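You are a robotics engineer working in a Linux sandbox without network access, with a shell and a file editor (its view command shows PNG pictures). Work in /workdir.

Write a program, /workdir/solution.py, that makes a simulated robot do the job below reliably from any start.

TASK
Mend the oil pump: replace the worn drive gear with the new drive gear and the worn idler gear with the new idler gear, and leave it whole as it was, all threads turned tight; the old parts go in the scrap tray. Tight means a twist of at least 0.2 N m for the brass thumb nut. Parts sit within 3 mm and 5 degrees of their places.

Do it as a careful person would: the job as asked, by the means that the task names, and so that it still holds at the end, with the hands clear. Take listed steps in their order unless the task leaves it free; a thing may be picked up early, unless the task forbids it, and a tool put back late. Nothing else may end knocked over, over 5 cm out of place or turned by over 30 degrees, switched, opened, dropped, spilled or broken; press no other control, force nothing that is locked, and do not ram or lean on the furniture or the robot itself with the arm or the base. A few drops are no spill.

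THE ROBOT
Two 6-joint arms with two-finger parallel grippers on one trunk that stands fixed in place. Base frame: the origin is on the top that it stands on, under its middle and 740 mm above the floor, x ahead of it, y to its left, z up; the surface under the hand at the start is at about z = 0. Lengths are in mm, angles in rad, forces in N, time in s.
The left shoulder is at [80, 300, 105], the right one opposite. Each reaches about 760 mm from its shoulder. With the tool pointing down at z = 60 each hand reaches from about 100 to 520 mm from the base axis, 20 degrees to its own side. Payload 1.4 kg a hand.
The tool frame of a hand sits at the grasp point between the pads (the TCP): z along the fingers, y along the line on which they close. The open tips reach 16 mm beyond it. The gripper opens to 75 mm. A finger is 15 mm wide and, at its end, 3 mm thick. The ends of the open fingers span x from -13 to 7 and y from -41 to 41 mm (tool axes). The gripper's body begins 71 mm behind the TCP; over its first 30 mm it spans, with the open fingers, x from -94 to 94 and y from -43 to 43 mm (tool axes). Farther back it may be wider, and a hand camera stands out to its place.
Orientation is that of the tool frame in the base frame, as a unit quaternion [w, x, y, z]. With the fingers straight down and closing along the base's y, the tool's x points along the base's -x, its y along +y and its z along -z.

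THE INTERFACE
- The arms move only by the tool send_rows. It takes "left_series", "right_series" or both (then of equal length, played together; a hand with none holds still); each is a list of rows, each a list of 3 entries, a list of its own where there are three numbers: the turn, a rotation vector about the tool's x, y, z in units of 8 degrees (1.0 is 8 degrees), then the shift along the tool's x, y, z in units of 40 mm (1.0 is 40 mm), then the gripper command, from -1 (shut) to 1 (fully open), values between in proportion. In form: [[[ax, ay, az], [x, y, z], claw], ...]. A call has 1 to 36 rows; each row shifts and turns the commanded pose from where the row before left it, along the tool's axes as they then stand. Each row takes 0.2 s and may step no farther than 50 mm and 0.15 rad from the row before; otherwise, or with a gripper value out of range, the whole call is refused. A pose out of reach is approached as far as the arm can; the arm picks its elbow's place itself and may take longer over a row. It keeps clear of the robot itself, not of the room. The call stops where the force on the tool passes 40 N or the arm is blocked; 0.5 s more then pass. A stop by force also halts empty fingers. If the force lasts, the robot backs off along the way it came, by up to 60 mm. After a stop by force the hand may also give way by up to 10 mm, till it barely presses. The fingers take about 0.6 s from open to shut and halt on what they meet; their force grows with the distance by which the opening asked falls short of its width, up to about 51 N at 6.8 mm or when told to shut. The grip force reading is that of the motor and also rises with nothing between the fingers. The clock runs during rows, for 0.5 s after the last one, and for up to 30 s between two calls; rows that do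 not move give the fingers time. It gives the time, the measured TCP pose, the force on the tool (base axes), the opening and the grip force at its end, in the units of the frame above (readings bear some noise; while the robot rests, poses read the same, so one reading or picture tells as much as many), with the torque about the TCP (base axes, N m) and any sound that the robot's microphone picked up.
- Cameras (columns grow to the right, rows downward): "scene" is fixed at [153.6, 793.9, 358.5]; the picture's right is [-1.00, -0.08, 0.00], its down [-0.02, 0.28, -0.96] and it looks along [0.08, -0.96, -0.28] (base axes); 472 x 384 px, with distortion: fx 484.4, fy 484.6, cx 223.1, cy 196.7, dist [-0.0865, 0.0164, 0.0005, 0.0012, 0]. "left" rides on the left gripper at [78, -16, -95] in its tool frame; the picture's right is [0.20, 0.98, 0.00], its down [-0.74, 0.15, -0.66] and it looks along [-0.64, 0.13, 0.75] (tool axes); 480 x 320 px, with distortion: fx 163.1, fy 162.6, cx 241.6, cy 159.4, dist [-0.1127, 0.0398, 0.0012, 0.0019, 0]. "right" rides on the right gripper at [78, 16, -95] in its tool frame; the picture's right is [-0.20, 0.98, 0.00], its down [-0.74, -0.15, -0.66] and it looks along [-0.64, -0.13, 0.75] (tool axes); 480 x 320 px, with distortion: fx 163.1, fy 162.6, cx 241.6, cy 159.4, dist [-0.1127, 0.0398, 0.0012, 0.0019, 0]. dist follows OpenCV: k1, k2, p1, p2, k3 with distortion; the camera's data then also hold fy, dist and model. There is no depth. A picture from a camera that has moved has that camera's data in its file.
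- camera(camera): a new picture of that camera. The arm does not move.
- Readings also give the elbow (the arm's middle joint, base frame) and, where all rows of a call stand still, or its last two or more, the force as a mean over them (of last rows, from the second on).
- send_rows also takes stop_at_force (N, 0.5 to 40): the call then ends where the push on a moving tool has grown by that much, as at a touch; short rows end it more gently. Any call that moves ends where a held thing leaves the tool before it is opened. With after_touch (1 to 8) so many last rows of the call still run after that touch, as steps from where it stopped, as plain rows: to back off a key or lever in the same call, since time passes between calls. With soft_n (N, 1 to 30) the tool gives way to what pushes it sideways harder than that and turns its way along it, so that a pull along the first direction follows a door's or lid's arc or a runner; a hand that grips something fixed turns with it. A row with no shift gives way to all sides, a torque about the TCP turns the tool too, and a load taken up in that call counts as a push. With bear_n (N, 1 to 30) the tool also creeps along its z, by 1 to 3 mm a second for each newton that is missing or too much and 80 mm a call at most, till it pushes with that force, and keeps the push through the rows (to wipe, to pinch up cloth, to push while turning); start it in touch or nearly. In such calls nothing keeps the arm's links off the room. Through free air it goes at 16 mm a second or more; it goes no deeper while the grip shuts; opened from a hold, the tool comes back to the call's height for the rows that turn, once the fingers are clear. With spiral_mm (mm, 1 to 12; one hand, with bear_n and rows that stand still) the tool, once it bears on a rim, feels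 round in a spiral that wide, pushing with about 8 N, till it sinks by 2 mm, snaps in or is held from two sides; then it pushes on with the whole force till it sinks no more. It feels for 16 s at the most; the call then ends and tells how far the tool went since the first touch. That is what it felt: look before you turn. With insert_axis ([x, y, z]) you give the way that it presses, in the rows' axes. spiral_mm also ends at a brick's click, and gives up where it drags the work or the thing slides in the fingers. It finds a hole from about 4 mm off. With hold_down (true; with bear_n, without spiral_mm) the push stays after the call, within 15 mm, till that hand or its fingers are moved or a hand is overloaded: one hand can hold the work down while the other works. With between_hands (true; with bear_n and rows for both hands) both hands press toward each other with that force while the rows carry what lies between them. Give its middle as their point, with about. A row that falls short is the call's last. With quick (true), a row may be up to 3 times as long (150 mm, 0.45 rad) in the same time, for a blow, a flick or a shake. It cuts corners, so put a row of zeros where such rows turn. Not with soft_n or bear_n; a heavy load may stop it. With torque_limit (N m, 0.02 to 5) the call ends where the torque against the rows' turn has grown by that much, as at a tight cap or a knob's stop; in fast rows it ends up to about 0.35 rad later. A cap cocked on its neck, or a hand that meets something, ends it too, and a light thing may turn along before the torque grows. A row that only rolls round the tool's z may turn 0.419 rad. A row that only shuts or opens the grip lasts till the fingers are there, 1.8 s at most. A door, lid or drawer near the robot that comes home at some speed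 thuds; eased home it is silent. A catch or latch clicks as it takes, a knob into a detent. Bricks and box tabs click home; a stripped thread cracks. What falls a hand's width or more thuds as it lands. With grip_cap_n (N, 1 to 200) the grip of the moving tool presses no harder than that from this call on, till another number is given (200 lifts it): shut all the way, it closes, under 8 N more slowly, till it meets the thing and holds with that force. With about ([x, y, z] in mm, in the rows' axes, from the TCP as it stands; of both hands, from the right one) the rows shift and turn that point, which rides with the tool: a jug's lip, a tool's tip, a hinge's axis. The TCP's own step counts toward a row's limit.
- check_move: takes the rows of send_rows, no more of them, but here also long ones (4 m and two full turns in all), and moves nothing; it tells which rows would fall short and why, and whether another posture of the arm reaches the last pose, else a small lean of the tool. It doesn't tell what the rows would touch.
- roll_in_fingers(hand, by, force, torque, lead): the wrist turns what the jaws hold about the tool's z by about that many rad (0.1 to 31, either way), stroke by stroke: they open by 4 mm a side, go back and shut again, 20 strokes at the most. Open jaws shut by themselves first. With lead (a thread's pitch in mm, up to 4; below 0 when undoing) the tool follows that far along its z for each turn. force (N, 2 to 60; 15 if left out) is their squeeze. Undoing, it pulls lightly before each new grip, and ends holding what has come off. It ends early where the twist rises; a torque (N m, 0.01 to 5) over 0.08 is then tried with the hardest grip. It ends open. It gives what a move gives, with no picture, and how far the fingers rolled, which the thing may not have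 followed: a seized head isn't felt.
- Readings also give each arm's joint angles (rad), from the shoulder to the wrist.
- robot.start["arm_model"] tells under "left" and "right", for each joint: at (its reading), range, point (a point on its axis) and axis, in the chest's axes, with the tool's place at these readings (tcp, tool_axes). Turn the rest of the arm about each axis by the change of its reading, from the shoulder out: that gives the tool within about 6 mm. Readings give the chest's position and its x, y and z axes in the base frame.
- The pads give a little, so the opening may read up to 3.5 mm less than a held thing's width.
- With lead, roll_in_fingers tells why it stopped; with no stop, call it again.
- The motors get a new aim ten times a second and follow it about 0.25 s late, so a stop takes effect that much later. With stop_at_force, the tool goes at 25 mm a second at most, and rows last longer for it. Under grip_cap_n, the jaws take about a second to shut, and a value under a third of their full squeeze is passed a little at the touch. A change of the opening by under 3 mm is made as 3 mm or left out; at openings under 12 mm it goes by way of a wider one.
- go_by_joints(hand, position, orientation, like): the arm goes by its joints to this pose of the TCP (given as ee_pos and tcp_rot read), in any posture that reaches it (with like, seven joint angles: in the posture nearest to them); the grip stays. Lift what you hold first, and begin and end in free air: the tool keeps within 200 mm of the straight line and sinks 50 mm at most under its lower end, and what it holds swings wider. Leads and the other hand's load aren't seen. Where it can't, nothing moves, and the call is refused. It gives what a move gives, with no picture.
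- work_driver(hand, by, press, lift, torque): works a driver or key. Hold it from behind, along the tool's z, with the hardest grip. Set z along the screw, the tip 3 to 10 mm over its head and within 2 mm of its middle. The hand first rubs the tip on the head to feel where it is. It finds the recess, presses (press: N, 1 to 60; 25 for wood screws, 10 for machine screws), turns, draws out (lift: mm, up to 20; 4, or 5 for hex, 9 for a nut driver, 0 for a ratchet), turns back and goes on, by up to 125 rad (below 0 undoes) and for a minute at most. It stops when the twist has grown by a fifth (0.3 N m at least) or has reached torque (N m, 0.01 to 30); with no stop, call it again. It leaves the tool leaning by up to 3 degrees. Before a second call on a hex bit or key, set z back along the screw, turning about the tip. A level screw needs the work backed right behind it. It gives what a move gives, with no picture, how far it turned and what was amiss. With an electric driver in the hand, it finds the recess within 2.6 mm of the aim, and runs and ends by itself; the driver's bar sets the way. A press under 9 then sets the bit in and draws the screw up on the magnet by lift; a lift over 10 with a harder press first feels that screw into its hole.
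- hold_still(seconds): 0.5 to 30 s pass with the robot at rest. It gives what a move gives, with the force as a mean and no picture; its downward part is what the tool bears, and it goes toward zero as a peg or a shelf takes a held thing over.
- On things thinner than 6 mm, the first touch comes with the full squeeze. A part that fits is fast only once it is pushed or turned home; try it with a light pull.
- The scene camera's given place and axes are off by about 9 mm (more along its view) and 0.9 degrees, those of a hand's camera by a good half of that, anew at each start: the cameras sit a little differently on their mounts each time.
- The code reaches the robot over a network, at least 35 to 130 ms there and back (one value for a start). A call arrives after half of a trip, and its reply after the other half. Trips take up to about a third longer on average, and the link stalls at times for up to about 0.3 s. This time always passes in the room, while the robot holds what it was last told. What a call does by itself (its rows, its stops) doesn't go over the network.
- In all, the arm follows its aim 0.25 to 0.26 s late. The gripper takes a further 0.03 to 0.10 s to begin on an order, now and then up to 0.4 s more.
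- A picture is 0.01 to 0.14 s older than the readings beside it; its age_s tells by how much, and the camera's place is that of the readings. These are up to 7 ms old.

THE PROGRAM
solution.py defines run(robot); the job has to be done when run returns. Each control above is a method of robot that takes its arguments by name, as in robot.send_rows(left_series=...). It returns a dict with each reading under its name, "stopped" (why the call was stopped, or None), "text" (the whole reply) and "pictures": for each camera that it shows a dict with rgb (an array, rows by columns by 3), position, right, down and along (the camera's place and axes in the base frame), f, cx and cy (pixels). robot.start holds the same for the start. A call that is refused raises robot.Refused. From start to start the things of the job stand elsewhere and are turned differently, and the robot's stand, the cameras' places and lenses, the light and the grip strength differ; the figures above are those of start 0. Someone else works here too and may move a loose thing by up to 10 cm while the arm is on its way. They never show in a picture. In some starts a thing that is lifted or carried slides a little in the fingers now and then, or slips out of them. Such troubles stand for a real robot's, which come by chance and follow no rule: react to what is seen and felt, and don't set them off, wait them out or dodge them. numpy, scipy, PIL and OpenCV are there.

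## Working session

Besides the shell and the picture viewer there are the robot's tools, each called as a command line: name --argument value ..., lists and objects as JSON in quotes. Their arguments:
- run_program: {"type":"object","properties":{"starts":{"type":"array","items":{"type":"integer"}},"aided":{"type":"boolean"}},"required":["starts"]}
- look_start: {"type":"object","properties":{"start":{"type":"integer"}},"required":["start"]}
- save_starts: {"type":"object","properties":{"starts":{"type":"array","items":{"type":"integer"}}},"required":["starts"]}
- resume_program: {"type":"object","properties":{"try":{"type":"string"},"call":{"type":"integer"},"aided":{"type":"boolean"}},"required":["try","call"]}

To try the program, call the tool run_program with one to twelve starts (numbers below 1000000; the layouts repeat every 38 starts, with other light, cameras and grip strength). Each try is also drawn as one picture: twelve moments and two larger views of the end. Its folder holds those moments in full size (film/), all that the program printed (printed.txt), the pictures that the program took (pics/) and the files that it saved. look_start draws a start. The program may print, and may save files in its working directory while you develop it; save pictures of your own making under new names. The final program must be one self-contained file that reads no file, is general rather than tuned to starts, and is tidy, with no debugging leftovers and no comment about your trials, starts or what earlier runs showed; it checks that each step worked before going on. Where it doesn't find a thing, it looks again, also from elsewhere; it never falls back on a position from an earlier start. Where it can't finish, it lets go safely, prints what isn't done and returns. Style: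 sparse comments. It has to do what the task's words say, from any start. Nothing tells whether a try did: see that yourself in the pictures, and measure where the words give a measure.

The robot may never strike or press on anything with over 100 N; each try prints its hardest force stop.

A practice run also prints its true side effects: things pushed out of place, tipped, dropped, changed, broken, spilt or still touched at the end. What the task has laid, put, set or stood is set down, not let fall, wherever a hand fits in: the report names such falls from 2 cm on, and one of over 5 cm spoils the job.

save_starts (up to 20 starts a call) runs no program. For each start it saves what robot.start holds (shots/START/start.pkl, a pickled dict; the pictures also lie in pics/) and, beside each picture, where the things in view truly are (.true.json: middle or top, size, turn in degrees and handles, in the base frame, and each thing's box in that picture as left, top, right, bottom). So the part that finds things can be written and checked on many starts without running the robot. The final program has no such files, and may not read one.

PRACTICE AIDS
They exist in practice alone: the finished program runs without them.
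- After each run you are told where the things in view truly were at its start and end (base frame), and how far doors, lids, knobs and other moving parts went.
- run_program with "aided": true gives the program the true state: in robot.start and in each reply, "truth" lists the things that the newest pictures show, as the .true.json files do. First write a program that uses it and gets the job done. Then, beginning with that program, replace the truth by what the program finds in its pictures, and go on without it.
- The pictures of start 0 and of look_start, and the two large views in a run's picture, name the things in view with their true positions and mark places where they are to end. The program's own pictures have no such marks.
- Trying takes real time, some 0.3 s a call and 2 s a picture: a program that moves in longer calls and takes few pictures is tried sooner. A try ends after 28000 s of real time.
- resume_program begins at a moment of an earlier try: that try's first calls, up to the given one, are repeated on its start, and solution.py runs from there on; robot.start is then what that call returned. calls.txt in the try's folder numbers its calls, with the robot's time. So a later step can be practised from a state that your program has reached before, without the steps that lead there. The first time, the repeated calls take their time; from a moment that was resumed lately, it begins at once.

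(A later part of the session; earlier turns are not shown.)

run_program --starts '[1116,1117,1118,1119,1120,1121,1122]'

```text
start 1116: the program ran to its end; ended at 1019 s after 527 calls; force stops 0; side effects: none; picture: runs/084_start1116/film.png
truly, at the start (base frame, mm): new drive gear middle [193.0, 205.0, 34.0], turned 93.0 degrees; new idler gear middle [325.0, 70.0, 25.0], turned 60.0 degrees; pump cover middle [220.0, 0.0, 79.0], turned -90.0 degrees; brass thumb nut middle [220.0, 62.0, 95.0], turned -90.0 degrees; brass thumb nut middle [220.0, -62.0, 95.0], turned -90.0 degrees; worn drive gear middle [220.0, 16.0, 69.0], turned -90.0 degrees; scrap tray top [240.0, -258.0, 4.0], turned -78.0 degrees; scrap tray middle [240.0, -258.0, 15.0], turned -78.0 degrees; leaflet middle [543.0, 87.0, 133.0], turned -86.0 degrees
truly, at the end (base frame, mm): new drive gear middle [220.0, 16.0, 69.0], turned -18.0 degrees; pump cover middle [220.0, 0.0, 79.0], turned -90.0 degrees; brass thumb nut middle [220.0, 62.0, 95.0], turned -5.0 degrees; brass thumb nut middle [220.0, -62.0, 95.0], turned 0.0 degrees; worn drive gear middle [222.0, -233.0, 38.0], turned 178.0 degrees; worn idler gear middle [268.0, -284.0, 29.0], turned -2.0 degrees; scrap tray top [240.0, -259.0, 4.0], turned -78.0 degrees; scrap tray middle [240.0, -259.0, 15.0], turned -78.0 degrees; exhaust valve box middle [-40.0, -400.0, 14.0], turned -96.0 degrees
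A thumb nut is tight: the twist reads 0.59 N m.
A thumb nut is tight: the twist reads 0.61 N m.
The pump is mended.

start 1117: the program ran to its end; ended at 1088 s after 599 calls; force stops 0; side effects: none; picture: runs/084_start1117/film.png
truly, at the start (base frame, mm): new drive gear middle [265.0, 327.0, 34.0], turned -155.0 degrees; new idler gear middle [98.0, 101.0, 25.0], turned -66.0 degrees; pump cover middle [220.0, -50.0, 79.0], turned -90.0 degrees; brass thumb nut middle [220.0, 12.0, 95.0], turned -90.0 degrees; brass thumb nut middle [220.0, -112.0, 95.0], turned -90.0 degrees; worn drive gear middle [220.0, -34.0, 69.0], turned -90.0 degrees; scrap tray top [299.0, -317.0, 4.0], turned -71.0 degrees; scrap tray middle [299.0, -317.0, 15.0], turned -71.0 degrees; leaflet middle [513.0, 24.0, 133.0], turned -96.0 degrees
truly, at the end (base frame, mm): new drive gear middle [220.0, -34.0, 69.0], turned 162.0 degrees; pump cover middle [220.0, -51.0, 79.0], turned -90.0 degrees; brass thumb nut middle [220.0, 12.0, 95.0], turned 2.0 degrees; brass thumb nut middle [220.0, -112.0, 95.0], turned 37.0 degrees; worn drive gear middle [274.0, -296.0, 38.0], turned 160.0 degrees; worn idler gear middle [326.0, -338.0, 29.0], turned -54.0 degrees; scrap tray top [299.0, -317.0, 4.0], turned -71.0 degrees; scrap tray middle [299.0, -317.0, 15.0], turned -71.0 degrees; exhaust valve box middle [-40.0, -450.0, 14.0], turned -96.0 degrees
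Trying to take the cover off: the cover slipped out
Trying to screw a thumb nut tight: the thumb nut slipped out
A thumb nut is tight: the twist reads 0.47 N m.
A thumb nut is tight: the twist reads 0.55 N m.
The pump is mended.

start 1118: the program ran to its end; ended at 982 s after 522 calls; force stops 0; side effects: none; picture: runs/084_start1118/film.png
truly, at the start (base frame, mm): new drive gear middle [231.0, -183.0, 34.0], turned 75.0 degrees; new idler gear middle [187.0, -117.0, 25.0], turned 81.0 degrees; pump cover middle [320.0, -150.0, 79.0], turned -90.0 degrees; brass thumb nut middle [320.0, -88.0, 95.0], turned -90.0 degrees; brass thumb nut middle [320.0, -212.0, 95.0], turned -90.0 degrees; worn drive gear middle [320.0, -134.0, 69.0], turned -90.0 degrees; scrap tray top [275.0, -388.0, 4.0], turned -115.0 degrees; leaflet middle [576.0, -206.0, 133.0], turned -98.0 degrees; scrap tray middle [275.0, -388.0, 15.0], turned -115.0 degrees; exhaust valve box middle [60.0, -550.0, 14.0], turned -96.0 degrees
truly, at the end (base frame, mm): new drive gear middle [320.0, -134.0, 69.0], turned 90.0 degrees; new idler gear middle [320.0, -166.0, 60.0], turned 143.0 degrees; pump cover middle [320.0, -150.0, 79.0], turned -90.0 degrees; brass thumb nut middle [320.0, -88.0, 95.0], turned 4.0 degrees; brass thumb nut middle [320.0, -212.0, 95.0], turned 9.0 degrees; worn drive gear middle [251.0, -410.0, 38.0], turned -142.0 degrees; worn idler gear middle [303.0, -372.0, 29.0], turned -89.0 degrees; scrap tray top [275.0, -388.0, 4.0], turned -115.0 degrees; scrap tray middle [275.0, -388.0, 15.0], turned -115.0 degrees; exhaust valve box middle [60.0, -550.0, 14.0], turned -96.0 degrees
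A thumb nut is tight: the twist reads 0.50 N m.
A thumb nut is tight: the twist reads 0.46 N m.
The pump is mended.

start 1119: the program ran to its end; ended at 1045 s after 605 calls; force stops 0; side effects: none; picture: runs/084_start1119/film.png
truly, at the start (base frame, mm): new drive gear middle [3.0, 90.0, 34.0], turned -14.0 degrees; new idler gear middle [84.0, 72.0, 25.0], turned -159.0 degrees; pump cover middle [170.0, -100.0, 79.0], turned -90.0 degrees; brass thumb nut middle [170.0, -38.0, 95.0], turned -90.0 degrees; brass thumb nut middle [170.0, -162.0, 95.0], turned -90.0 degrees; worn drive gear middle [170.0, -84.0, 69.0], turned -90.0 degrees; leaflet middle [530.0, -186.0, 133.0], turned -86.0 degrees; scrap tray middle [238.0, -338.0, 15.0], turned -60.0 degrees
truly, at the end (base frame, mm): new drive gear middle [170.0, -84.0, 69.0], turned -54.0 degrees; new idler gear middle [170.0, -116.0, 60.0], turned -177.0 degrees; pump cover middle [170.0, -100.0, 79.0], turned -90.0 degrees; brass thumb nut middle [170.0, -38.0, 95.0], turned 39.0 degrees; brass thumb nut middle [170.0, -162.0, 95.0], turned 14.0 degrees; worn drive gear middle [241.0, -306.0, 38.0], turned 154.0 degrees; worn idler gear middle [240.0, -373.0, 29.0], turned -140.0 degrees; scrap tray top [238.0, -338.0, 4.0], turned -60.0 degrees; scrap tray middle [238.0, -338.0, 15.0], turned -60.0 degrees; exhaust valve box middle [-90.0, -500.0, 14.0], turned -96.0 degrees; leaflet middle [530.0, -186.0, 133.0], turned -86.0 degrees
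A thumb nut is tight: the twist reads 0.52 N m.
A thumb nut is tight: the twist reads 0.46 N m.
The pump is mended.

start 1120: the program ran to its end; ended at 4864 s after 1483 calls; force stops 0; side effects: none; picture: runs/084_start1120/film.png
truly, at the start (base frame, mm): new drive gear middle [357.0, 137.0, 34.0], turned 42.0 degrees; new idler gear middle [138.0, 143.0, 25.0], turned -23.0 degrees; pump cover middle [220.0, -50.0, 79.0], turned -90.0 degrees; brass thumb nut middle [220.0, 12.0, 95.0], turned -90.0 degrees; brass thumb nut middle [220.0, -112.0, 95.0], turned -90.0 degrees; worn drive gear middle [220.0, -34.0, 69.0], turned -90.0 degrees; scrap tray top [244.0, -373.0, 4.0], turned -112.0 degrees; leaflet middle [545.0, -166.0, 133.0], turned -76.0 degrees; scrap tray middle [244.0, -373.0, 15.0], turned -112.0 degrees
truly, at the end (base frame, mm): new idler gear middle [138.0, 143.0, 25.0], turned -23.0 degrees; pump cover middle [353.0, -164.0, 9.0], turned -105.0 degrees; brass thumb nut middle [112.0, -7.0, 8.0], turned -104.0 degrees; brass thumb nut middle [262.0, -212.0, 8.0], turned -99.0 degrees; worn drive gear middle [216.0, -390.0, 38.0], turned 132.0 degrees; worn idler gear middle [273.0, -354.0, 29.0], turned -84.0 degrees; scrap tray top [244.0, -373.0, 4.0], turned -112.0 degrees; scrap tray middle [244.0, -373.0, 15.0], turned -112.0 degrees; exhaust valve box middle [-40.0, -450.0, 14.0], turned -96.0 degrees
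Trying to fit the new drive gear: the new drive gear slipped out
Trying to fit the new drive gear: the new drive gear is not where it was
Trying to fit the new drive gear: cannot find the new drive gear
Not done: fit the new drive gear; fit the new idler gear; put the cover on; screw a thumb nut tight; screw a thumb nut tight; see that the pump is whole

start 1121: the program ran to its end; ended at 1148 s after 616 calls; force stops 0; side effects: none; picture: runs/084_start1121/film.png
truly, at the start (base frame, mm): new drive gear middle [315.0, 219.0, 34.0], turned 169.0 degrees; new idler gear middle [180.0, 62.0, 25.0], turned 165.0 degrees; pump cover middle [220.0, -50.0, 79.0], turned -90.0 degrees; brass thumb nut middle [220.0, 12.0, 95.0], turned -90.0 degrees; brass thumb nut middle [220.0, -112.0, 95.0], turned -90.0 degrees; worn drive gear middle [220.0, -34.0, 69.0], turned -90.0 degrees; scrap tray top [239.0, -243.0, 4.0], turned 14.0 degrees; scrap tray middle [239.0, -243.0, 15.0], turned 14.0 degrees; leaflet middle [547.0, 3.0, 133.0], turned -95.0 degrees
truly, at the end (base frame, mm): new drive gear middle [220.0, -34.0, 69.0], turned 91.0 degrees; pump cover middle [220.0, -50.0, 79.0], turned -90.0 degrees; brass thumb nut middle [220.0, 12.0, 95.0], turned 18.0 degrees; brass thumb nut middle [220.0, -112.0, 95.0], turned -126.0 degrees; worn drive gear middle [276.0, -254.0, 38.0], turned -146.0 degrees; worn idler gear middle [210.0, -233.0, 29.0], turned 176.0 degrees; scrap tray top [239.0, -243.0, 4.0], turned 14.0 degrees; scrap tray middle [239.0, -243.0, 15.0], turned 14.0 degrees; exhaust valve box middle [-40.0, -450.0, 14.0], turned -96.0 degrees
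A thumb nut is tight: the twist reads 0.49 N m.
Trying to screw a thumb nut tight: the right arm was stopped: stopped in row 15 (right hand): the held thing left the tool; the commanded pose is now the measured one
Trying to screw a thumb nut tight: the right arm was stopped: stopped in row 14 (right hand): the held thing left the tool; the commanded pose is now the measured one
Trying to screw a thumb nut tight: the right arm was stopped: stopped in row 14 (right hand): the held thing left the tool; the commanded pose is now the measured one
Trying to screw a thumb nut tight: the right arm was stopped: stopped in row 14 (right hand): the held thing left the tool; the commanded pose is now the measured one
A thumb nut is tight: the twist reads 0.48 N m.
The pump is mended.

start 1122: the program ran to its end; ended at 982 s after 534 calls; force stops 0; side effects: none; picture: runs/084_start1122/film.png
truly, at the start (base frame, mm): new drive gear middle [327.0, -13.0, 34.0], turned -94.0 degrees; new idler gear middle [126.0, 68.0, 25.0], turned 101.0 degrees; pump cover middle [270.0, -150.0, 79.0], turned -90.0 degrees; brass thumb nut middle [270.0, -88.0, 95.0], turned -90.0 degrees; brass thumb nut middle [270.0, -212.0, 95.0], turned -90.0 degrees; worn drive gear middle [270.0, -134.0, 69.0], turned -90.0 degrees; scrap tray top [300.0, -428.0, 4.0], turned -88.0 degrees; scrap tray middle [300.0, -428.0, 15.0], turned -88.0 degrees; leaflet middle [603.0, -182.0, 133.0], turned -95.0 degrees
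truly, at the end (base frame, mm): new drive gear middle [270.0, -134.0, 69.0], turned -54.0 degrees; new idler gear middle [270.0, -166.0, 60.0], turned 106.0 degrees; pump cover middle [270.0, -150.0, 79.0], turned -90.0 degrees; brass thumb nut middle [270.0, -88.0, 95.0], turned 37.0 degrees; brass thumb nut middle [270.0, -212.0, 95.0], turned 9.0 degrees; worn drive gear middle [284.0, -401.0, 38.0], turned 176.0 degrees; worn idler gear middle [318.0, -460.0, 29.0], turned -106.0 degrees; scrap tray top [300.0, -428.0, 4.0], turned -88.0 degrees; scrap tray middle [300.0, -428.0, 15.0], turned -88.0 degrees; exhaust valve box middle [10.0, -550.0, 14.0], turned -96.0 degrees
A thumb nut is tight: the twist reads 0.62 N m.
A thumb nut is tight: the twist reads 0.47 N m.
The pump is mended.
```

```bash
cd /workdir; cmp solution.py exp/final_081.py && echo same; ls runs/084_start1120 | head; cat runs/084_start1120/printed.txt | head -40; wc -l runs/084_start1120/calls.txt; ls runs/084_start1120/pics | wc -l
```

```text
same
calls.txt
film
film.png
pics
printed.txt
solution.py
Trying to fit the new drive gear: the new drive gear slipped out
Trying to fit the new drive gear: the new drive gear is not where it was
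Trying to fit the new drive gear: cannot find the new drive gear
Not done: fit the new drive gear; fit the new idler gear; put the cover on; screw a thumb nut tight; screw a thumb nut tight; see that the pump is whole
1483 runs/084_start1120/calls.txt
928
```

```bash
cd /workdir/tools; python3 verify.py 083 170,-100 270,-100 320,-100 220,0 320,-150 170,-100 270,-100; ls ../view | head
```

```text
a.png
b.png
c.png
d.png
scene0.png
scene1.png
scene2.png
scene3.png
```

View /workdir/view/a.png

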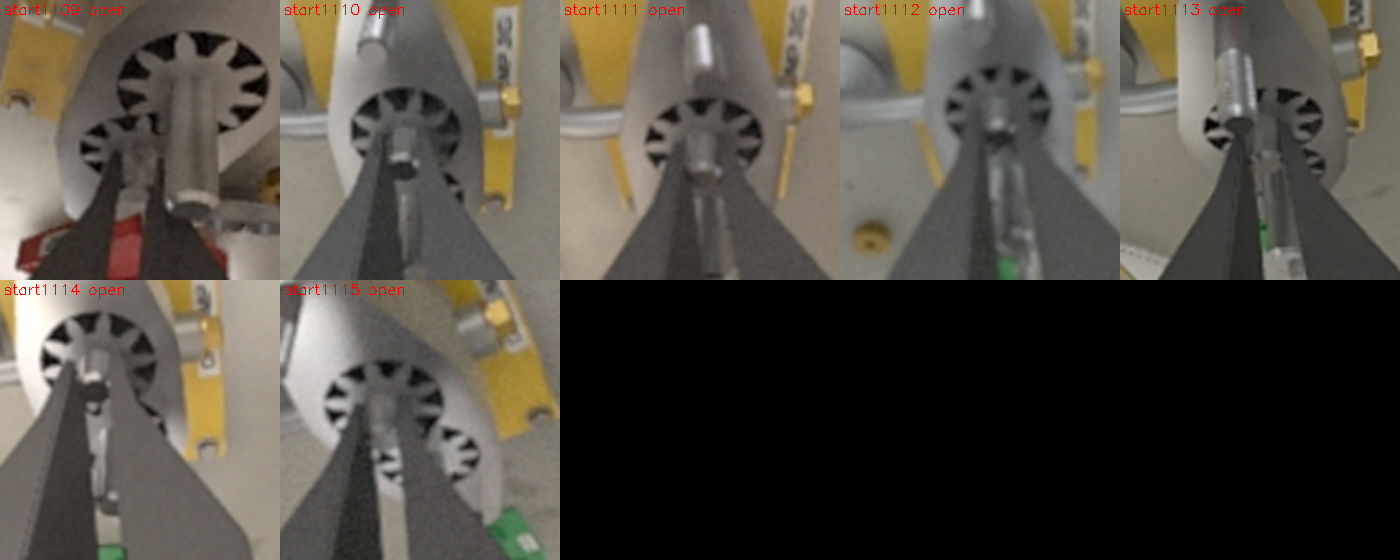

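View /workdir/view/b.png

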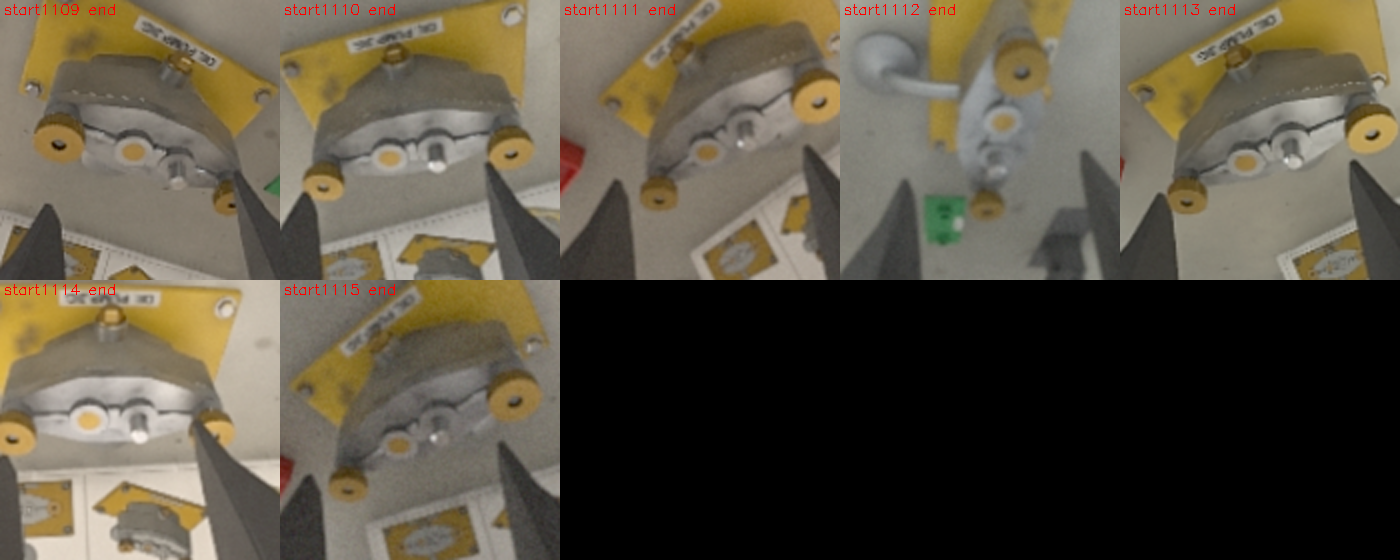

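View /workdir/runs/084_start1120/film.png

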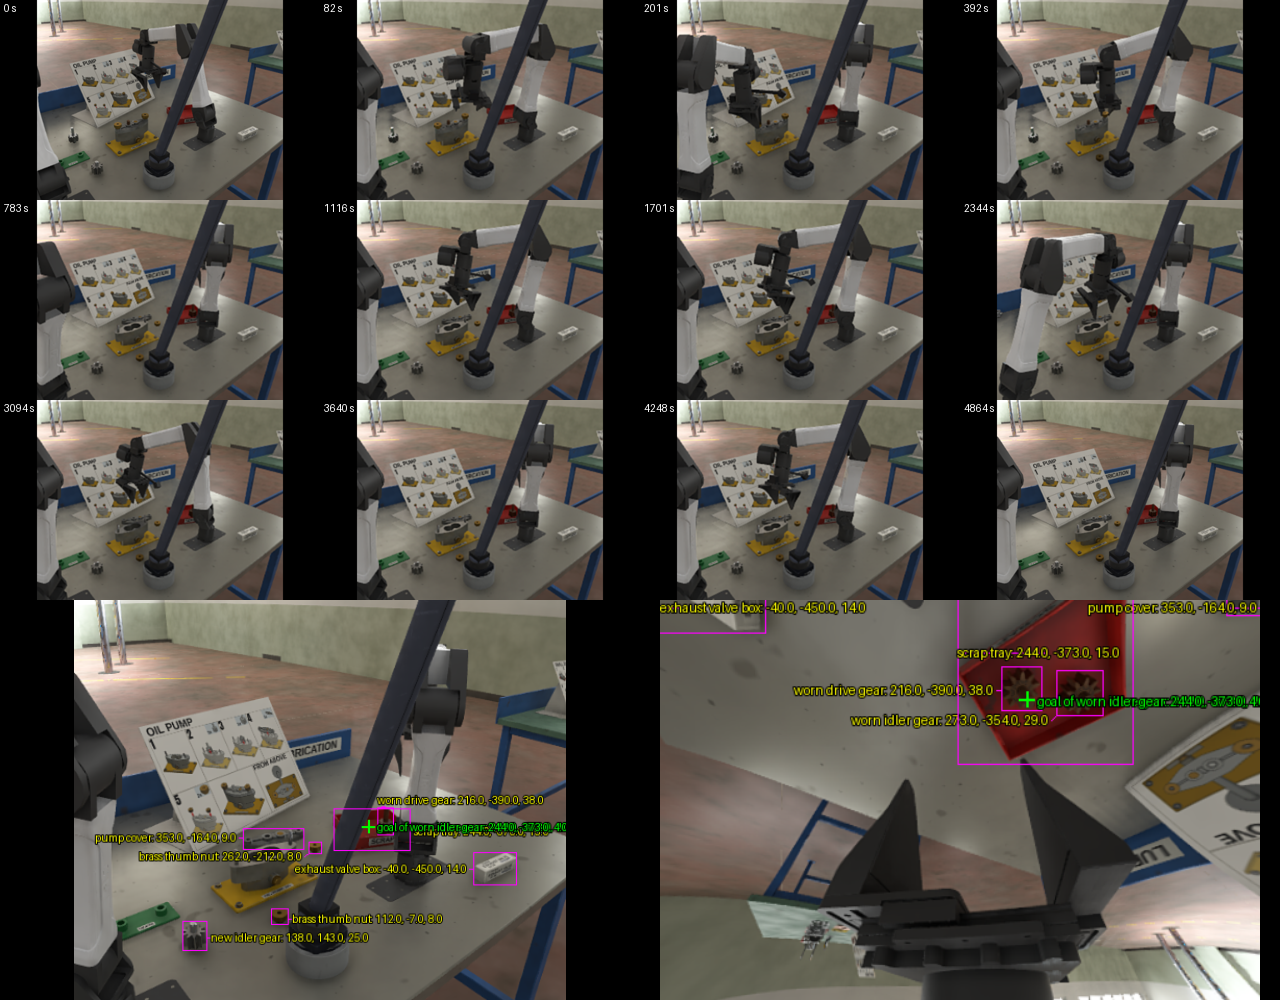

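```bash
cd /workdir; ls runs/084_start1120/film; grep -n -i "left the\|thud\|sound" runs/084_start1120/calls.txt | head; head -3 runs/084_start1120/calls.txt | cut -c1-200; ls runs/084_start1120/pics | head -5; cat tools/near.py; cat tools/verify.py
```

```text
00_0s.png
01_82s.png
02_201s.png
03_392s.png
04_783s.png
05_1116s.png
06_1701s.png
07_2344s.png
08_3094s.png
09_3640s.png
10_4248s.png
11_4864s.png
1 2.0 s send_rows
2 4.0 s send_rows
3 4.8 s send_rows
000_left.json
000_left.png
000_right.json
000_right.png
000_scene.json
"""near.py RUN x y z first_call [count]: crops of the program's own pictures round a point."""
from dev import *
run=sys.argv[1];P=np.array(list(map(float,sys.argv[2:5])));first=int(sys.argv[5]);count=int(sys.argv[6]) if len(sys.argv)>6 else 8
last=int(sys.argv[7]) if len(sys.argv)>7 else 1e9
L=[]
for f in glob.glob(f'/workdir/runs/{run}/pics/*.json'):
    n=int(f.split('/')[-1].split('_')[0])
    if n<first or n>last or 'true' in f: continue
    j=json.load(open(f));j['rgb']=cv2.imread(f[:-5]+'.png')[...,::-1];p=Picture(j);p.rgb=j["rgb"];c=p.project(P)
    if p.shows(c,25): L.append((norm(p.eye-P),n,p,c))
L.sort(key=lambda r:r[0]);ims=[];seen=[]
for d,n,p,c in L:
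    if any(norm(p.eye-e)<25 for e in seen): continue
    seen.append(p.eye);r=50;c=np.clip(c,r,p.size-r).astype(int)
    im=cv2.resize(p.rgb[c[1]-r:c[1]+r,c[0]-r:c[0]+r],None,fx=3,fy=3,interpolation=cv2.INTER_CUBIC);cv2.putText(im,f'{n} d{d:.0f}',(3,14),0,.5,(255,0,0),1);ims.append(im)
    if len(ims)==count: break
while len(ims)%4: ims.append(0*ims[0])
cv2.imwrite('/workdir/view/a.png',np.vstack([np.hstack(ims[i:i+4]) for i in range(0,len(ims),4)])[...,::-1])
"""verify.py RUN_PREFIX x,y ...: for each try, the last look at the open pump with a gear in the fingers, and the last look of all."""
from dev import *
runs=sorted(glob.glob(f'/workdir/runs/{sys.argv[1]}_*'));places=[tuple(map(float,a.split(','))) for a in sys.argv[2:]]
def load_pic(f):
    j=json.load(open(f));rgb=cv2.imread(f[:-5]+'.png')[...,::-1];p=Picture(dict(j,rgb=rgb));p.rgb=rgb;return p
def cut(p,P,r,text):
    c=np.clip(p.project(P),r,p.size-r).astype(int)
    im=cv2.resize((255*(p.rgb[c[1]-r:c[1]+r,c[0]-r:c[0]+r]/255.)**.7).astype(np.uint8),(280,280),interpolation=cv2.INTER_CUBIC)
    cv2.putText(im,text,(3,14),0,.5,(255,0,0),1);return im
A,B=[],[]
for run,(x,y) in zip(runs,places):
    fs=sorted((f for f in glob.glob(run+'/pics/*.json') if 'true' not in f and 'scene' not in f),key=lambda f:int(f.split('/')[-1].split('_')[0]))
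    ps=[load_pic(f) for f in fs[-60:]];idler=np.array([x,y-16,69])
    low=[i for i in range(len(ps)-18) if norm((ps[i].eye-idler)[:2])<130 and 120<ps[i].eye[2]<197 and ps[i].shows(ps[i].project(idler),40)
         and norm(ps[i].project(idler)-[240,150])<45]
    i=low[-1]
    A.append(cut(ps[i],idler+[0,10,0],55,run[-9:]+' open'))
    p=max(ps[-3:],key=lambda p:-unit(p.eye-idler)[2]);B.append(cut(p,np.array([x,y,85]),70,run[-9:]+' end'))
def rows(L):
    L=L+[0*L[0]]*(-len(L)%5);return np.vstack([np.hstack(L[i:i+5]) for i in range(0,len(L),5)])
cv2.imwrite('/workdir/view/a.png',rows(A)[...,::-1]);cv2.imwrite('/workdir/view/b.png',rows(B)[...,::-1])
```

```bash
cd /workdir; wc -l src/*.py; cat src/h_finding.py
```

```text
   112 src/a_geometry.py
   222 src/b_vision.py
   188 src/c_shapes.py
   367 src/d_arm.py
   205 src/e_parts.py
   281 src/f_search.py
   240 src/g_shop.py
   181 src/h_finding.py
   286 src/i_handling.py
   392 src/j_job.py
  2474 total


# ---------------------------------------------------------------- keeping track of things

SURE = 0.08


class Finding(Workplace):
    """Corrects what is known by looking, and searches for what is lost."""

    def sight_pump(self, shot, *but):
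        """Corrects an arm's readings by a shot of the pump."""
        fitted = [thing for thing in self.things if thing.anchor is self.survey and thing.kind not in GEARS
                  and thing not in but]
        parts = PUMP + [shape for thing in fitted for shape in placed(thing.parts, thing.local)]
        shot.support = self.survey.seek(shot, parts, self.shapes("pump", *fitted))
        return shot

    def sight(self, arm, thing, doubt):
        """Corrects a thing's pose by a look at it."""
        shot = arm.look()
        if thing.anchor is self.survey or self.on_pump(thing):
            self.sight_pump(shot)
        if thing.anchor is self.survey:
            return
        view = view_of(shot, thing.parts, self.shapes(thing))
        if len(view[1](thing.pose)) < 40:
            return
        best = -np.inf, None
        for phase in thing.phases:
            if best[0] < thing.like + 0.15:
                pose = fit_resting(thing.pose @ phase, view, doubt).pose
                best = max(best, (likeness(pose, view), pose), key=by_score)
        if best[0] < thing.like or self.mistaken(thing, best[1]):
            self.miss(thing, f"the {thing.name} is not where it was")
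        thing.set(best[1], thing.anchor)
        self.check_way_up(thing, shot)

    def check_way_up(self, thing, shot):
        thing.signs += end_signs(thing, thing.pose, shot, self.shapes(thing))
        if speak_against(thing.signs, 0.25):
            thing.set(thing.overturned(thing.pose), thing.anchor)
            thing.signs = thing.signs[:, ::-1]
            raise Trouble(f"the {thing.name} is the other way round")

    def sight_held(self, shot):
        """Corrects a held thing's pose in the fingers."""
        thing = self.held_by(shot.arm)
        self.must(shot.arm, True)
        view, axes = view_of(shot, thing.parts, self.shapes(thing)), np.kron(np.eye(2), shot.tool[:3, :3])
        spread = axes @ spread_of([1.2, 0.5, 0.8], [0.5, 1.2, 1.5]) @ axes.T
        pose = fit_edges(thing.pose, [view], spread, (3, 2, 1.5, 1.5)).pose
        best = likeness(pose, view), pose
        if best[0] < thing.like + 0.3:
            for tip, phase in itertools.product((0, -0.15, 0.15), thing.phases):
                guess = slide(nudged(thing.pose @ phase, axes @ [0, 0, 0, 0, tip, 0]), view, 8)
                pose = fit_edges(guess, [view], axes @ spread_of([2, 0.7, 3], [1, 5, 3]) @ axes.T).pose
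                best = max(best, (likeness(pose, view) - 0.08, pose), key=by_score)
        if best[0] > thing.like:
            thing.set(best[1], shot.arm)
        if thing.kind == "nut":
            self.check_way_up(thing, shot)

    def miss(self, thing, why):
        thing.lose()
        raise Trouble(why)

    def find(self, *wanted):
        """Looks for lost things: round where the first was last seen, if anywhere, then all over the bench."""
        last, finds = wanted[0].place * [1, 1, 0] if wanted[0].pose[:3, 3].any() else None, []
        for aside, least in ((0.0, 0.0), (0.4, -0.025), (-0.4, -0.05), (0.2, -0.07)):
            if last is not None and self.was_over_pump(wanted[0]):
                self.search_pump(wanted[0], last)
            if last is not None and wanted[0].lost:
                finds += self.search(wanted, self.look_at(last, 4, 150, aside), last)
            if any(thing.lost for thing in wanted):
                finds += self.search(wanted, self.look_round(aside), last)
            self.accept(finds, least)
            if not any(thing.lost for thing in wanted):
                return
        raise Missing("cannot find the " + " or the ".join(thing.name for thing in wanted if thing.lost))

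    def was_over_pump(self, thing):
        return norm((thing.place - self.survey.pose[:3, 3])[:2]) < 130 and thing.place[2] > 45

    def alike(self, thing):
        """The other things, not lost, that look much the same."""
        return [other for other in self.things if other.hue is thing.hue and other is not thing and not other.lost
                and (other.kind in GEARS) == (thing.kind in GEARS)]

    def taken(self, thing):
        """The bench's cells at which there is no need to look for a thing."""
        knocked = [other for other in self.things if other.anchor is None and thing.kind == "cover"]
        taken = self.known([shape for shape in self.shapes(self.tray, *knocked) if shape[0] is not PLATE])
        return taken & ~(self.deck() & self.was_over_pump(thing)) | footprint(
            [shape for other in self.alike(thing) for shape in other.shapes if other.anchor is not self.survey])

    def promise(self, thing, shots):
        """A map of the bench that is high where the shots show something like a thing."""
        radius, weight = {"nut": (12, 1), "cover": (40, 2)}.get(thing.kind, (14, 1))
        z, housing = self.levels() + thing.middle[2], placed(PUMP[1:], self.survey.pose)
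        hue = 1 - in_all(shots, z, colour, housing) if thing.hue is grey else in_all(shots, z, thing.hue, housing)
        share = in_all(shots, z, texture, housing) * hue * ~self.taken(thing)
        return weight * (blobs(share, radius) - 0.7 * blobs(share, 2.8 * radius))

    def search(self, wanted, shots, last=None):
        """Takes a close look at each place where the shots show something like a wanted thing. Returns the finds."""
        sought = next(thing for thing in wanted if thing.lost)
        if sought is self.tray:
            self.search_tray(shots)
        if sought is self.tray or len(shots) < 2:
            return []
        score = self.promise(sought, shots)
        score *= (np.min([arm.reach(BENCH) for arm in self.arms], 0) < 540) & (BENCH[..., 0] > -45)
        rank, finds = score * (1 - 0.5 * footprint(self.fixtures, 28)), []
        if last is not None:
            rank *= (1 - 0.6 * self.busy * ~self.deck()) / (1 + (apart(last) / 150) ** 2)
        size = 70 if sought.kind == "cover" else 40
        for place in sought.misses:
            rank *= np.where(apart(place) < size / 2, 0.4, 1)
        for cell in peaks(rank, 7, size):
            missing = [thing for thing in wanted if thing.lost]
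            if missing and score[cell] > 0.1 and not self.taken(missing[0])[cell]:
                sought.misses.append(BENCH[cell])
                finds += self.identify(missing, BENCH[cell] + self.levels()[cell] * UP)
                self.accept(finds, SURE)
        self.accept(finds, 0.0)
        return finds

    def identify(self, wanted, place):
        """What a close look at a place may show: (likeness to spare, thing, pose, end signs)."""
        thing, shots, others, finds = wanted[0], self.look_at(place, 3), self.shapes(), []
        if len(shots) < 2:
            return finds
        for shot in shots if norm((place - self.survey.pose[:3, 3])[:2]) < 110 else ():
            self.sight_pump(shot)
        score = self.promise(thing, shots) * (apart(place) < 35)
        cell, = peaks(score, 1, 0)
        rivals = [other.place for other in self.alike(thing) if other.anchor is not self.survey]
        for tilts in thing.tilts if score[cell] > 0.05 else ():
            poses = recognise(thing, BENCH[cell] + self.levels()[cell] * UP, shots, others, tilts, rivals)
            finds += [judge(each, poses, shots, others) for each in wanted]
            if max(row[0] for row in finds) > thing.like / 2:
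                break
        return finds

    def accept(self, finds, least):
        for spare, thing, pose, signs in sorted(finds, key=lambda row: -row[0]):
            in_metal = clearance(carried(pose, thing.dots), placed(PUMP[1:], self.survey.pose)) < -7
            printed = clearance(carried(pose, np.array([[*thing.middle, 0]])), self.fixtures) < 0
            if spare > least and thing.lost and not (self.mistaken(thing, pose) or in_metal or printed):
                inside = not self.tray.lost and (
                    np.abs(apply(inv(self.tray.pose) @ pose, thing.middle) - 15 * UP) < (62, 52, 25)).all()
                thing.set(pose, self.tray if inside else None)
                thing.signs, thing.misses = signs, thing.misses[:-1]

    def search_tray(self, shots):
        for pose in slabs(shots, 15, red, 150, 130)[:1] if shots else ():
            self.tray.set(pose)
            for shot in self.look_at(pose[:3, 3], 1, 135):
                view = view_of(shot, TRAY, self.shapes(self.tray))
                fits = [fit_resting(pose @ upright([0, 0, 0], turn), view, 10) for turn in (0, np.pi / 2)]
                self.tray.set(max(fits, key=lambda fit: fit.support).pose)

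    def search_pump(self, thing, near):
        """Looks whether a thing has come to rest in a pocket or on a stud."""
        middle = (near + self.survey.pose[:3, 3]) / 2 + DECK * UP
        views = [view_of(self.sight_pump(shot), thing.parts, self.shapes()) for shot in self.look_at(middle, 2, 150)]
        best = thing.like + 0.1, None
        for (y, z), phase in itertools.product(thing.perches, thing.phases):
            guess = self.survey.pose @ frame([0, y, z]) @ phase
            pose = fit_edges(guess, views, spread_of([0.7, 0.7, 4], [2, 2, 6])).pose
            if views and not self.mistaken(thing, pose):
                best = max(best, (np.mean([likeness(pose, view) for view in views]), pose), key=by_score)
        if best[1] is not None:
            thing.set(best[1], self.survey)

    def mistaken(self, thing, pose):
        """Whether a known thing that looks much the same is at that pose."""
        place = apply(pose, thing.middle)
        return any(norm((other.place - place) * [1, 1, 0.8]) < thing.spacing for other in self.alike(thing))
```

```bash
cd /workdir; awk '$2>700 && $2<900' runs/084_start1120/calls.txt | cut -c1-120 | awk 'NR%3==0' | head -70; cat tools/dev.py; cat tools/mcp.py; cat tools/mc.py
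```

```text
330 715.0 s send_rows
333 727.5 s send_rows
336 732.5 s send_rows
339 739.6 s send_rows
342 746.4 s send_rows
345 750.6 s send_rows
348 756.2 s send_rows
351 777.4 s send_rows
354 783.0 s camera
357 792.2 s send_rows
360 795.9 s camera
363 807.1 s send_rows
366 812.3 s send_rows
369 823.9 s send_rows
372 831.0 s camera
375 838.2 s send_rows
378 845.6 s camera
381 852.1 s camera
384 857.2 s camera
387 863.6 s camera
390 887.6 s camera
393 891.9 s camera
396 897.5 s camera
import sys;sys.path.insert(0,'/workdir/tools')
import vt,pickle,glob,json
from vt import sheet,load,zoom,qR,ortho,circ
for f in sorted(glob.glob('/workdir/src/*.py')): exec(compile(open(f).read(),f,'exec'))
np.set_printoptions(precision=2,suppress=True,linewidth=190)
DEG=np.array([1,1,1,57.296,57.296,57.296])
sys.path.insert(0,'/workdir/exp')
def data(run): return pickle.load(open(glob.glob(f'/workdir/runs/{run}*/data.pkl')[0] if 'start' not in run else glob.glob(f'/workdir/runs/{run}/data.pkl')[0],'rb'))
def pic_of(s):
    p=Picture(dict(s['raw'],rgb=s['rgb']),s['pose'].copy());p.rgb=s['rgb'];p.hand=[(Finger if getattr(a,'__name__','')=='Finger' else a,b) for a,b in s['hand']];return p
def crop(s,centre,r=60,k=3,pts=()):
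    p=pic_of(s);c=p.project(centre)
    c=np.clip(c,[r,r],p.size-r)
    return zoom(dict(rgb=p.rgb),(c[0]-r,c[1]-r,c[0]+r,c[1]+r),k,[(p.project(P),col) for P,col in pts])
class _R:
    def __init__(s,st): s.start=st
def survey(run):
    import sol
    d=data(run);old,T=pickle.load(open(glob.glob(f'/workdir/runs/{run}/arms.pkl')[0],'rb'))
    arms={}
    for s,o in old.items():
        a=Arm.__new__(Arm);a.__dict__.update(o.__dict__);c=Chain.__new__(Chain);c.__dict__.update(o.chain.__dict__);a.chain=c;arms[s]=a
    shots=[]
    for s in d['shots']:
        a=arms[s['side']];a.q,a.width=s['q'],s['width']
        p=Shot(dict(s['raw'],rgb=s['rgb']),s['pose']).taken(a);o=arms['left' if s['side']=='right' else 'right']
        p.robot=np.vstack([a.links(a.q),o.links(o.solve(pointing([250 if o.side=='right' else 200,o.chain.foot[1],160],0,-.1)))]);shots.append(p)
    return arms,shots,{k[0]:v for k,v in T.items()}
RUNS=sorted(p.split('/')[-1] for p in glob.glob('/workdir/runs/02[89]_*'))
def ready(run):
    arms,shots,T=survey(run)
    for p in shots: p.free=p.uncovered(np.vstack([p.robot,carried(p.tool,hand_balls(p.width))]))
    S=survey_pump(list(arms.values()),shots)
    return arms,shots,T,S
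def top(a,lo,hi,marks=(),k=2):
    im=np.nan_to_num((a-lo)/(hi-lo)).clip(0,1)*255
    im=np.dstack([im]*3) if im.ndim==2 else im
    im=cv2.resize(im.astype(np.uint8),None,fx=k,fy=k,interpolation=cv2.INTER_NEAREST)
    for (x,y),col in marks: cv2.circle(im,(int(((y-BENCH[0,0,1])/CELL+.5)*k),int(((x-BENCH[0,0,0])/CELL+.5)*k)),7*k,col,1)
    return np.ascontiguousarray(im[::-1,::-1])
def overlay(s,parts,pose,others=(),r=36,k=5,both=True):
    p=pic_of(s);e=view_of(p,parts,others)[1](pose).moved(pose);px,n=e.in_picture(p);a=agreement(p,px,n)
    c=p.project(apply(pose,np.vstack([q.cloud for q,_ in parts]).mean(0)));c=np.clip(c,[r,r],p.size-r).astype(int);box=(c[0]-r,c[1]-r,c[0]+r,c[1]+r)
    d=dict(rgb=(255*(p.rgb/255.)**.7).astype(np.uint8))
    o=zoom(d,box,k,[(px[a>.3],(0,255,0)),(px[a<=.3],(255,0,0))])
    return np.hstack([zoom(d,box,k),o]) if both else o
def context(s,*skip):
    o=list(POLE)+(placed(PUMP,s['pump']) if s['pump'] is not None else [])
    for n,k,pose,lost,anc in s['things']:
        if not lost and n not in skip: o+=placed(KINDS[k].parts,pose)
    return o
"""mcp.py seed n kind: how often the planner copes with a thing that lies hard by something."""
from cc import *
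def plan(j,t,step):
    moves=[]
    def take(s,thing,g):
        moves.append(f'{thing.kind[0].upper()}{g.arm.side[0]}{g.hold.width:.0f}/{g.lean}/{g.rise}');thing.hold=g.hold
        thing.anchor,thing.local=g.arm,inv(thing.tool(g))@thing.pose
        if sys._getframe(1).f_code.co_name=='fetch': raise Stop
        return g.arm
    def put(s,arm,pose,anchor=None):
        thing=s.held_by(arm)
        if pose is None: raise Trouble('no place')
        moves.append(f'->{np.degrees(tilt_of(pose)):.0f}');s.used|=apart(pose[:3,3])<25;pose=thing.laying(pose,thing.local)[1]
        if tilt_of(pose)<.5: pose=upright(pose[:3,3]*[1,1,0],yaw_of(pose))
        thing.set(pose)
    def push(s,thing):
        t0=time.time();c,p=cheapest(s.pushes(thing));moves.append(f'push({c:.1f},{time.time()-t0:.0f}s)')
        if p:
            arm,tool,by=p;q=arm.solve(shifted(tool,70*UP))
            moves.append(f'{by[:2]} way {s.route(arm,q,s.home(arm),hand_balls(OPEN),s.shapes())[0]:.0f}');thing.set(shifted(thing.pose,.85*by))
    Handling.take,Handling.put,Handling.push_out=take,put,push;Finding.find=lambda s,x:x.set(x.pose)
    try: step(t)
    except Stop: return True,moves
    except Trouble as e: return False,moves+['x' if 'cannot reach' in str(e) else str(e)]
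def solve(j,t,step):
    log=[]
    for again in range(7):
        r,moves=plan(j,t,step);log+=moves
        if r: break
    return r,log
def prep(j):
    j.used=np.zeros(BENCH.shape[:2],bool);j.leeway=0
    if not hasattr(j,'leaflet'): j.leaflet=[p@inv(LEAFLET[0][1]) for s,p in j.fixtures[1:]]
    return j
if __name__=='__main__':
    if sys.argv[1]=='cases':
        for k in CASES:
            j,t=case(k);print(k,*solve(prep(j),t,j.fit_cover))
        sys.exit()
    rng=np.random.default_rng(int(sys.argv[1]));runs=[f.split('/')[-2] for f in sorted(glob.glob('/workdir/runs/04[2-6]_*/ck_9.pkl'))]
    ok=0;t0=time.time();n=int(sys.argv[2]);ks=list(map(int,sys.argv[3:]))
    for i in range(n):
        run=rng.choice(runs);k=ks[i%len(ks)];j=prep(fresh(load(run,k)));_,step,t=j.steps()[k];shapes=j.shapes(t)[len(j.fixtures):]+POLE+placed(WHOLE_LEAFLET,j.leaflet[0])
        while True:
            tilt=rng.choice({'nut':[0,90,180],'drive':[90],'idler':[90],'cover':[0,180]}[t.kind])
            p=j.survey.pose[:3,3]+np.r_[rng.normal(0,110,2),0];pose=t.resting(p,spin(rng.uniform(0,6.28))@rot([0,rad(tilt),0]))
            if p[0]>70 and 0<clearance(carried(pose,t.dots),shapes)<5 and not (footprint(placed(t.parts,pose))&j.known([])).any() and min(a.reach(p) for a in j.arms)<450: break
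        t.set(pose);r,log=solve(j,t,step);ok+=r
        if 'x' in log or not r or any(m[0] in 'NDIC' and m[0]!=t.kind[0].upper() for m in log): print(run[9:],t.kind,tilt,p[:2],r,*log[:14],flush=True)
    print(ok,'of',n,f'{(time.time()-t0)/n:.0f}s each')
"""mc.py RUN step kind n seed: how often the planner finds a first move for a randomly dropped thing."""
import sys;sys.path.insert(0,'/workdir/exp')
import sol,harness,pickle,glob,time
from sol import *
np.set_printoptions(precision=1,suppress=True,linewidth=190)
class Stop(Exception): pass
Shape.hollows=[];Workplace.leeway=0.0
def load(run,k): return pickle.load(open(glob.glob(f'/workdir/runs/{run}/ck_{k}.pkl')[0],'rb'))[1]
def fresh(j):
    for t in j.things:
        vars(t).update(KINDS[t.kind]._asdict());t.failed=[];t.dots=np.c_[t.cloud,0*t.cloud[:,0]]
    return j
def sample(j,t,rng):
    lev=j.levels()
    while True:
        p=j.survey.pose[:3,3]+np.r_[rng.normal(0,110,2),0];cell=tuple(((p-BENCH[0,0])[:2]/CELL).round().astype(int))
        if p[0]<30 or norm(p[:2]-j.survey.pose[:2,3])>260: continue
        tilt=rng.choice({'nut':[0,90,180],'drive':[90,90,120],'idler':[90,90,38],'cover':[0]}[t.kind])
        pose=t.resting(np.r_[p[:2],lev[cell]],spin(rng.uniform(0,6.28))@rot([0,rad(tilt),0]))
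        pts=np.c_[apply(pose,t.cloud),np.zeros(len(t.cloud))]
        if lev[cell]<20 and clearance(pts,j.shapes(t))>-.5 and min(a.reach(p) for a in j.arms)>90 and clearance(pts,[(s,at@frame(-20*np.array([1,0,0]))) for s,at in j.fixtures[1:]])>0: return pose,tilt
def plan(j,t,step):
    "Plays the planning with perfect moves; returns the moves."
    moves=[]
    def take(s,thing,g):
        moves.append(f'{g.arm.side[0]}{g.hold.width:.0f}/{g.lean}/{g.roll}/{g.rise}');thing.origin=thing.pose;thing.hold=g.hold
        thing.anchor,thing.local=g.arm,inv(thing.tool(g))@thing.pose
        if sys._getframe(1).f_code.co_name=='fetch': raise Stop
        return g.arm
    def put(s,arm,pose,anchor=None):
        thing=s.held_by(arm)
        if pose is None: raise Trouble('no place')
        tilt=np.degrees(tilt_of(pose));moves.append(f'->{tilt:.0f}')
        if tilt<30: pose=upright(pose[:3,3]*[1,1,0],yaw_of(pose))
        thing.set(pose)
    Handling.take,Handling.put=take,put
    try: step(t)
    except Stop: return True,moves
    except Trouble as e: return False,moves+[str(e)]
if __name__=='__main__':
    run,k,n=sys.argv[1],int(sys.argv[2]),int(sys.argv[3]);rng=np.random.default_rng(int(sys.argv[4]) if len(sys.argv)>4 else 0)
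    ok=0;t0=time.time()
    for i in range(n):
        j=fresh(load(run,k));_,step,t=j.steps()[k]
        pose,tilt=sample(j,t,rng);t.set(pose);p=t.place
        r,moves=plan(j,t,step);ok+=r
        if not r or '-v' in sys.argv: print(run[9:],t.name,p,tilt,round(np.degrees(np.arctan2(*pose[1::-1,2]))),r,*moves)
    print(run,t.name,ok,'of',n,f'{(time.time()-t0)/n:.0f}s each')
```

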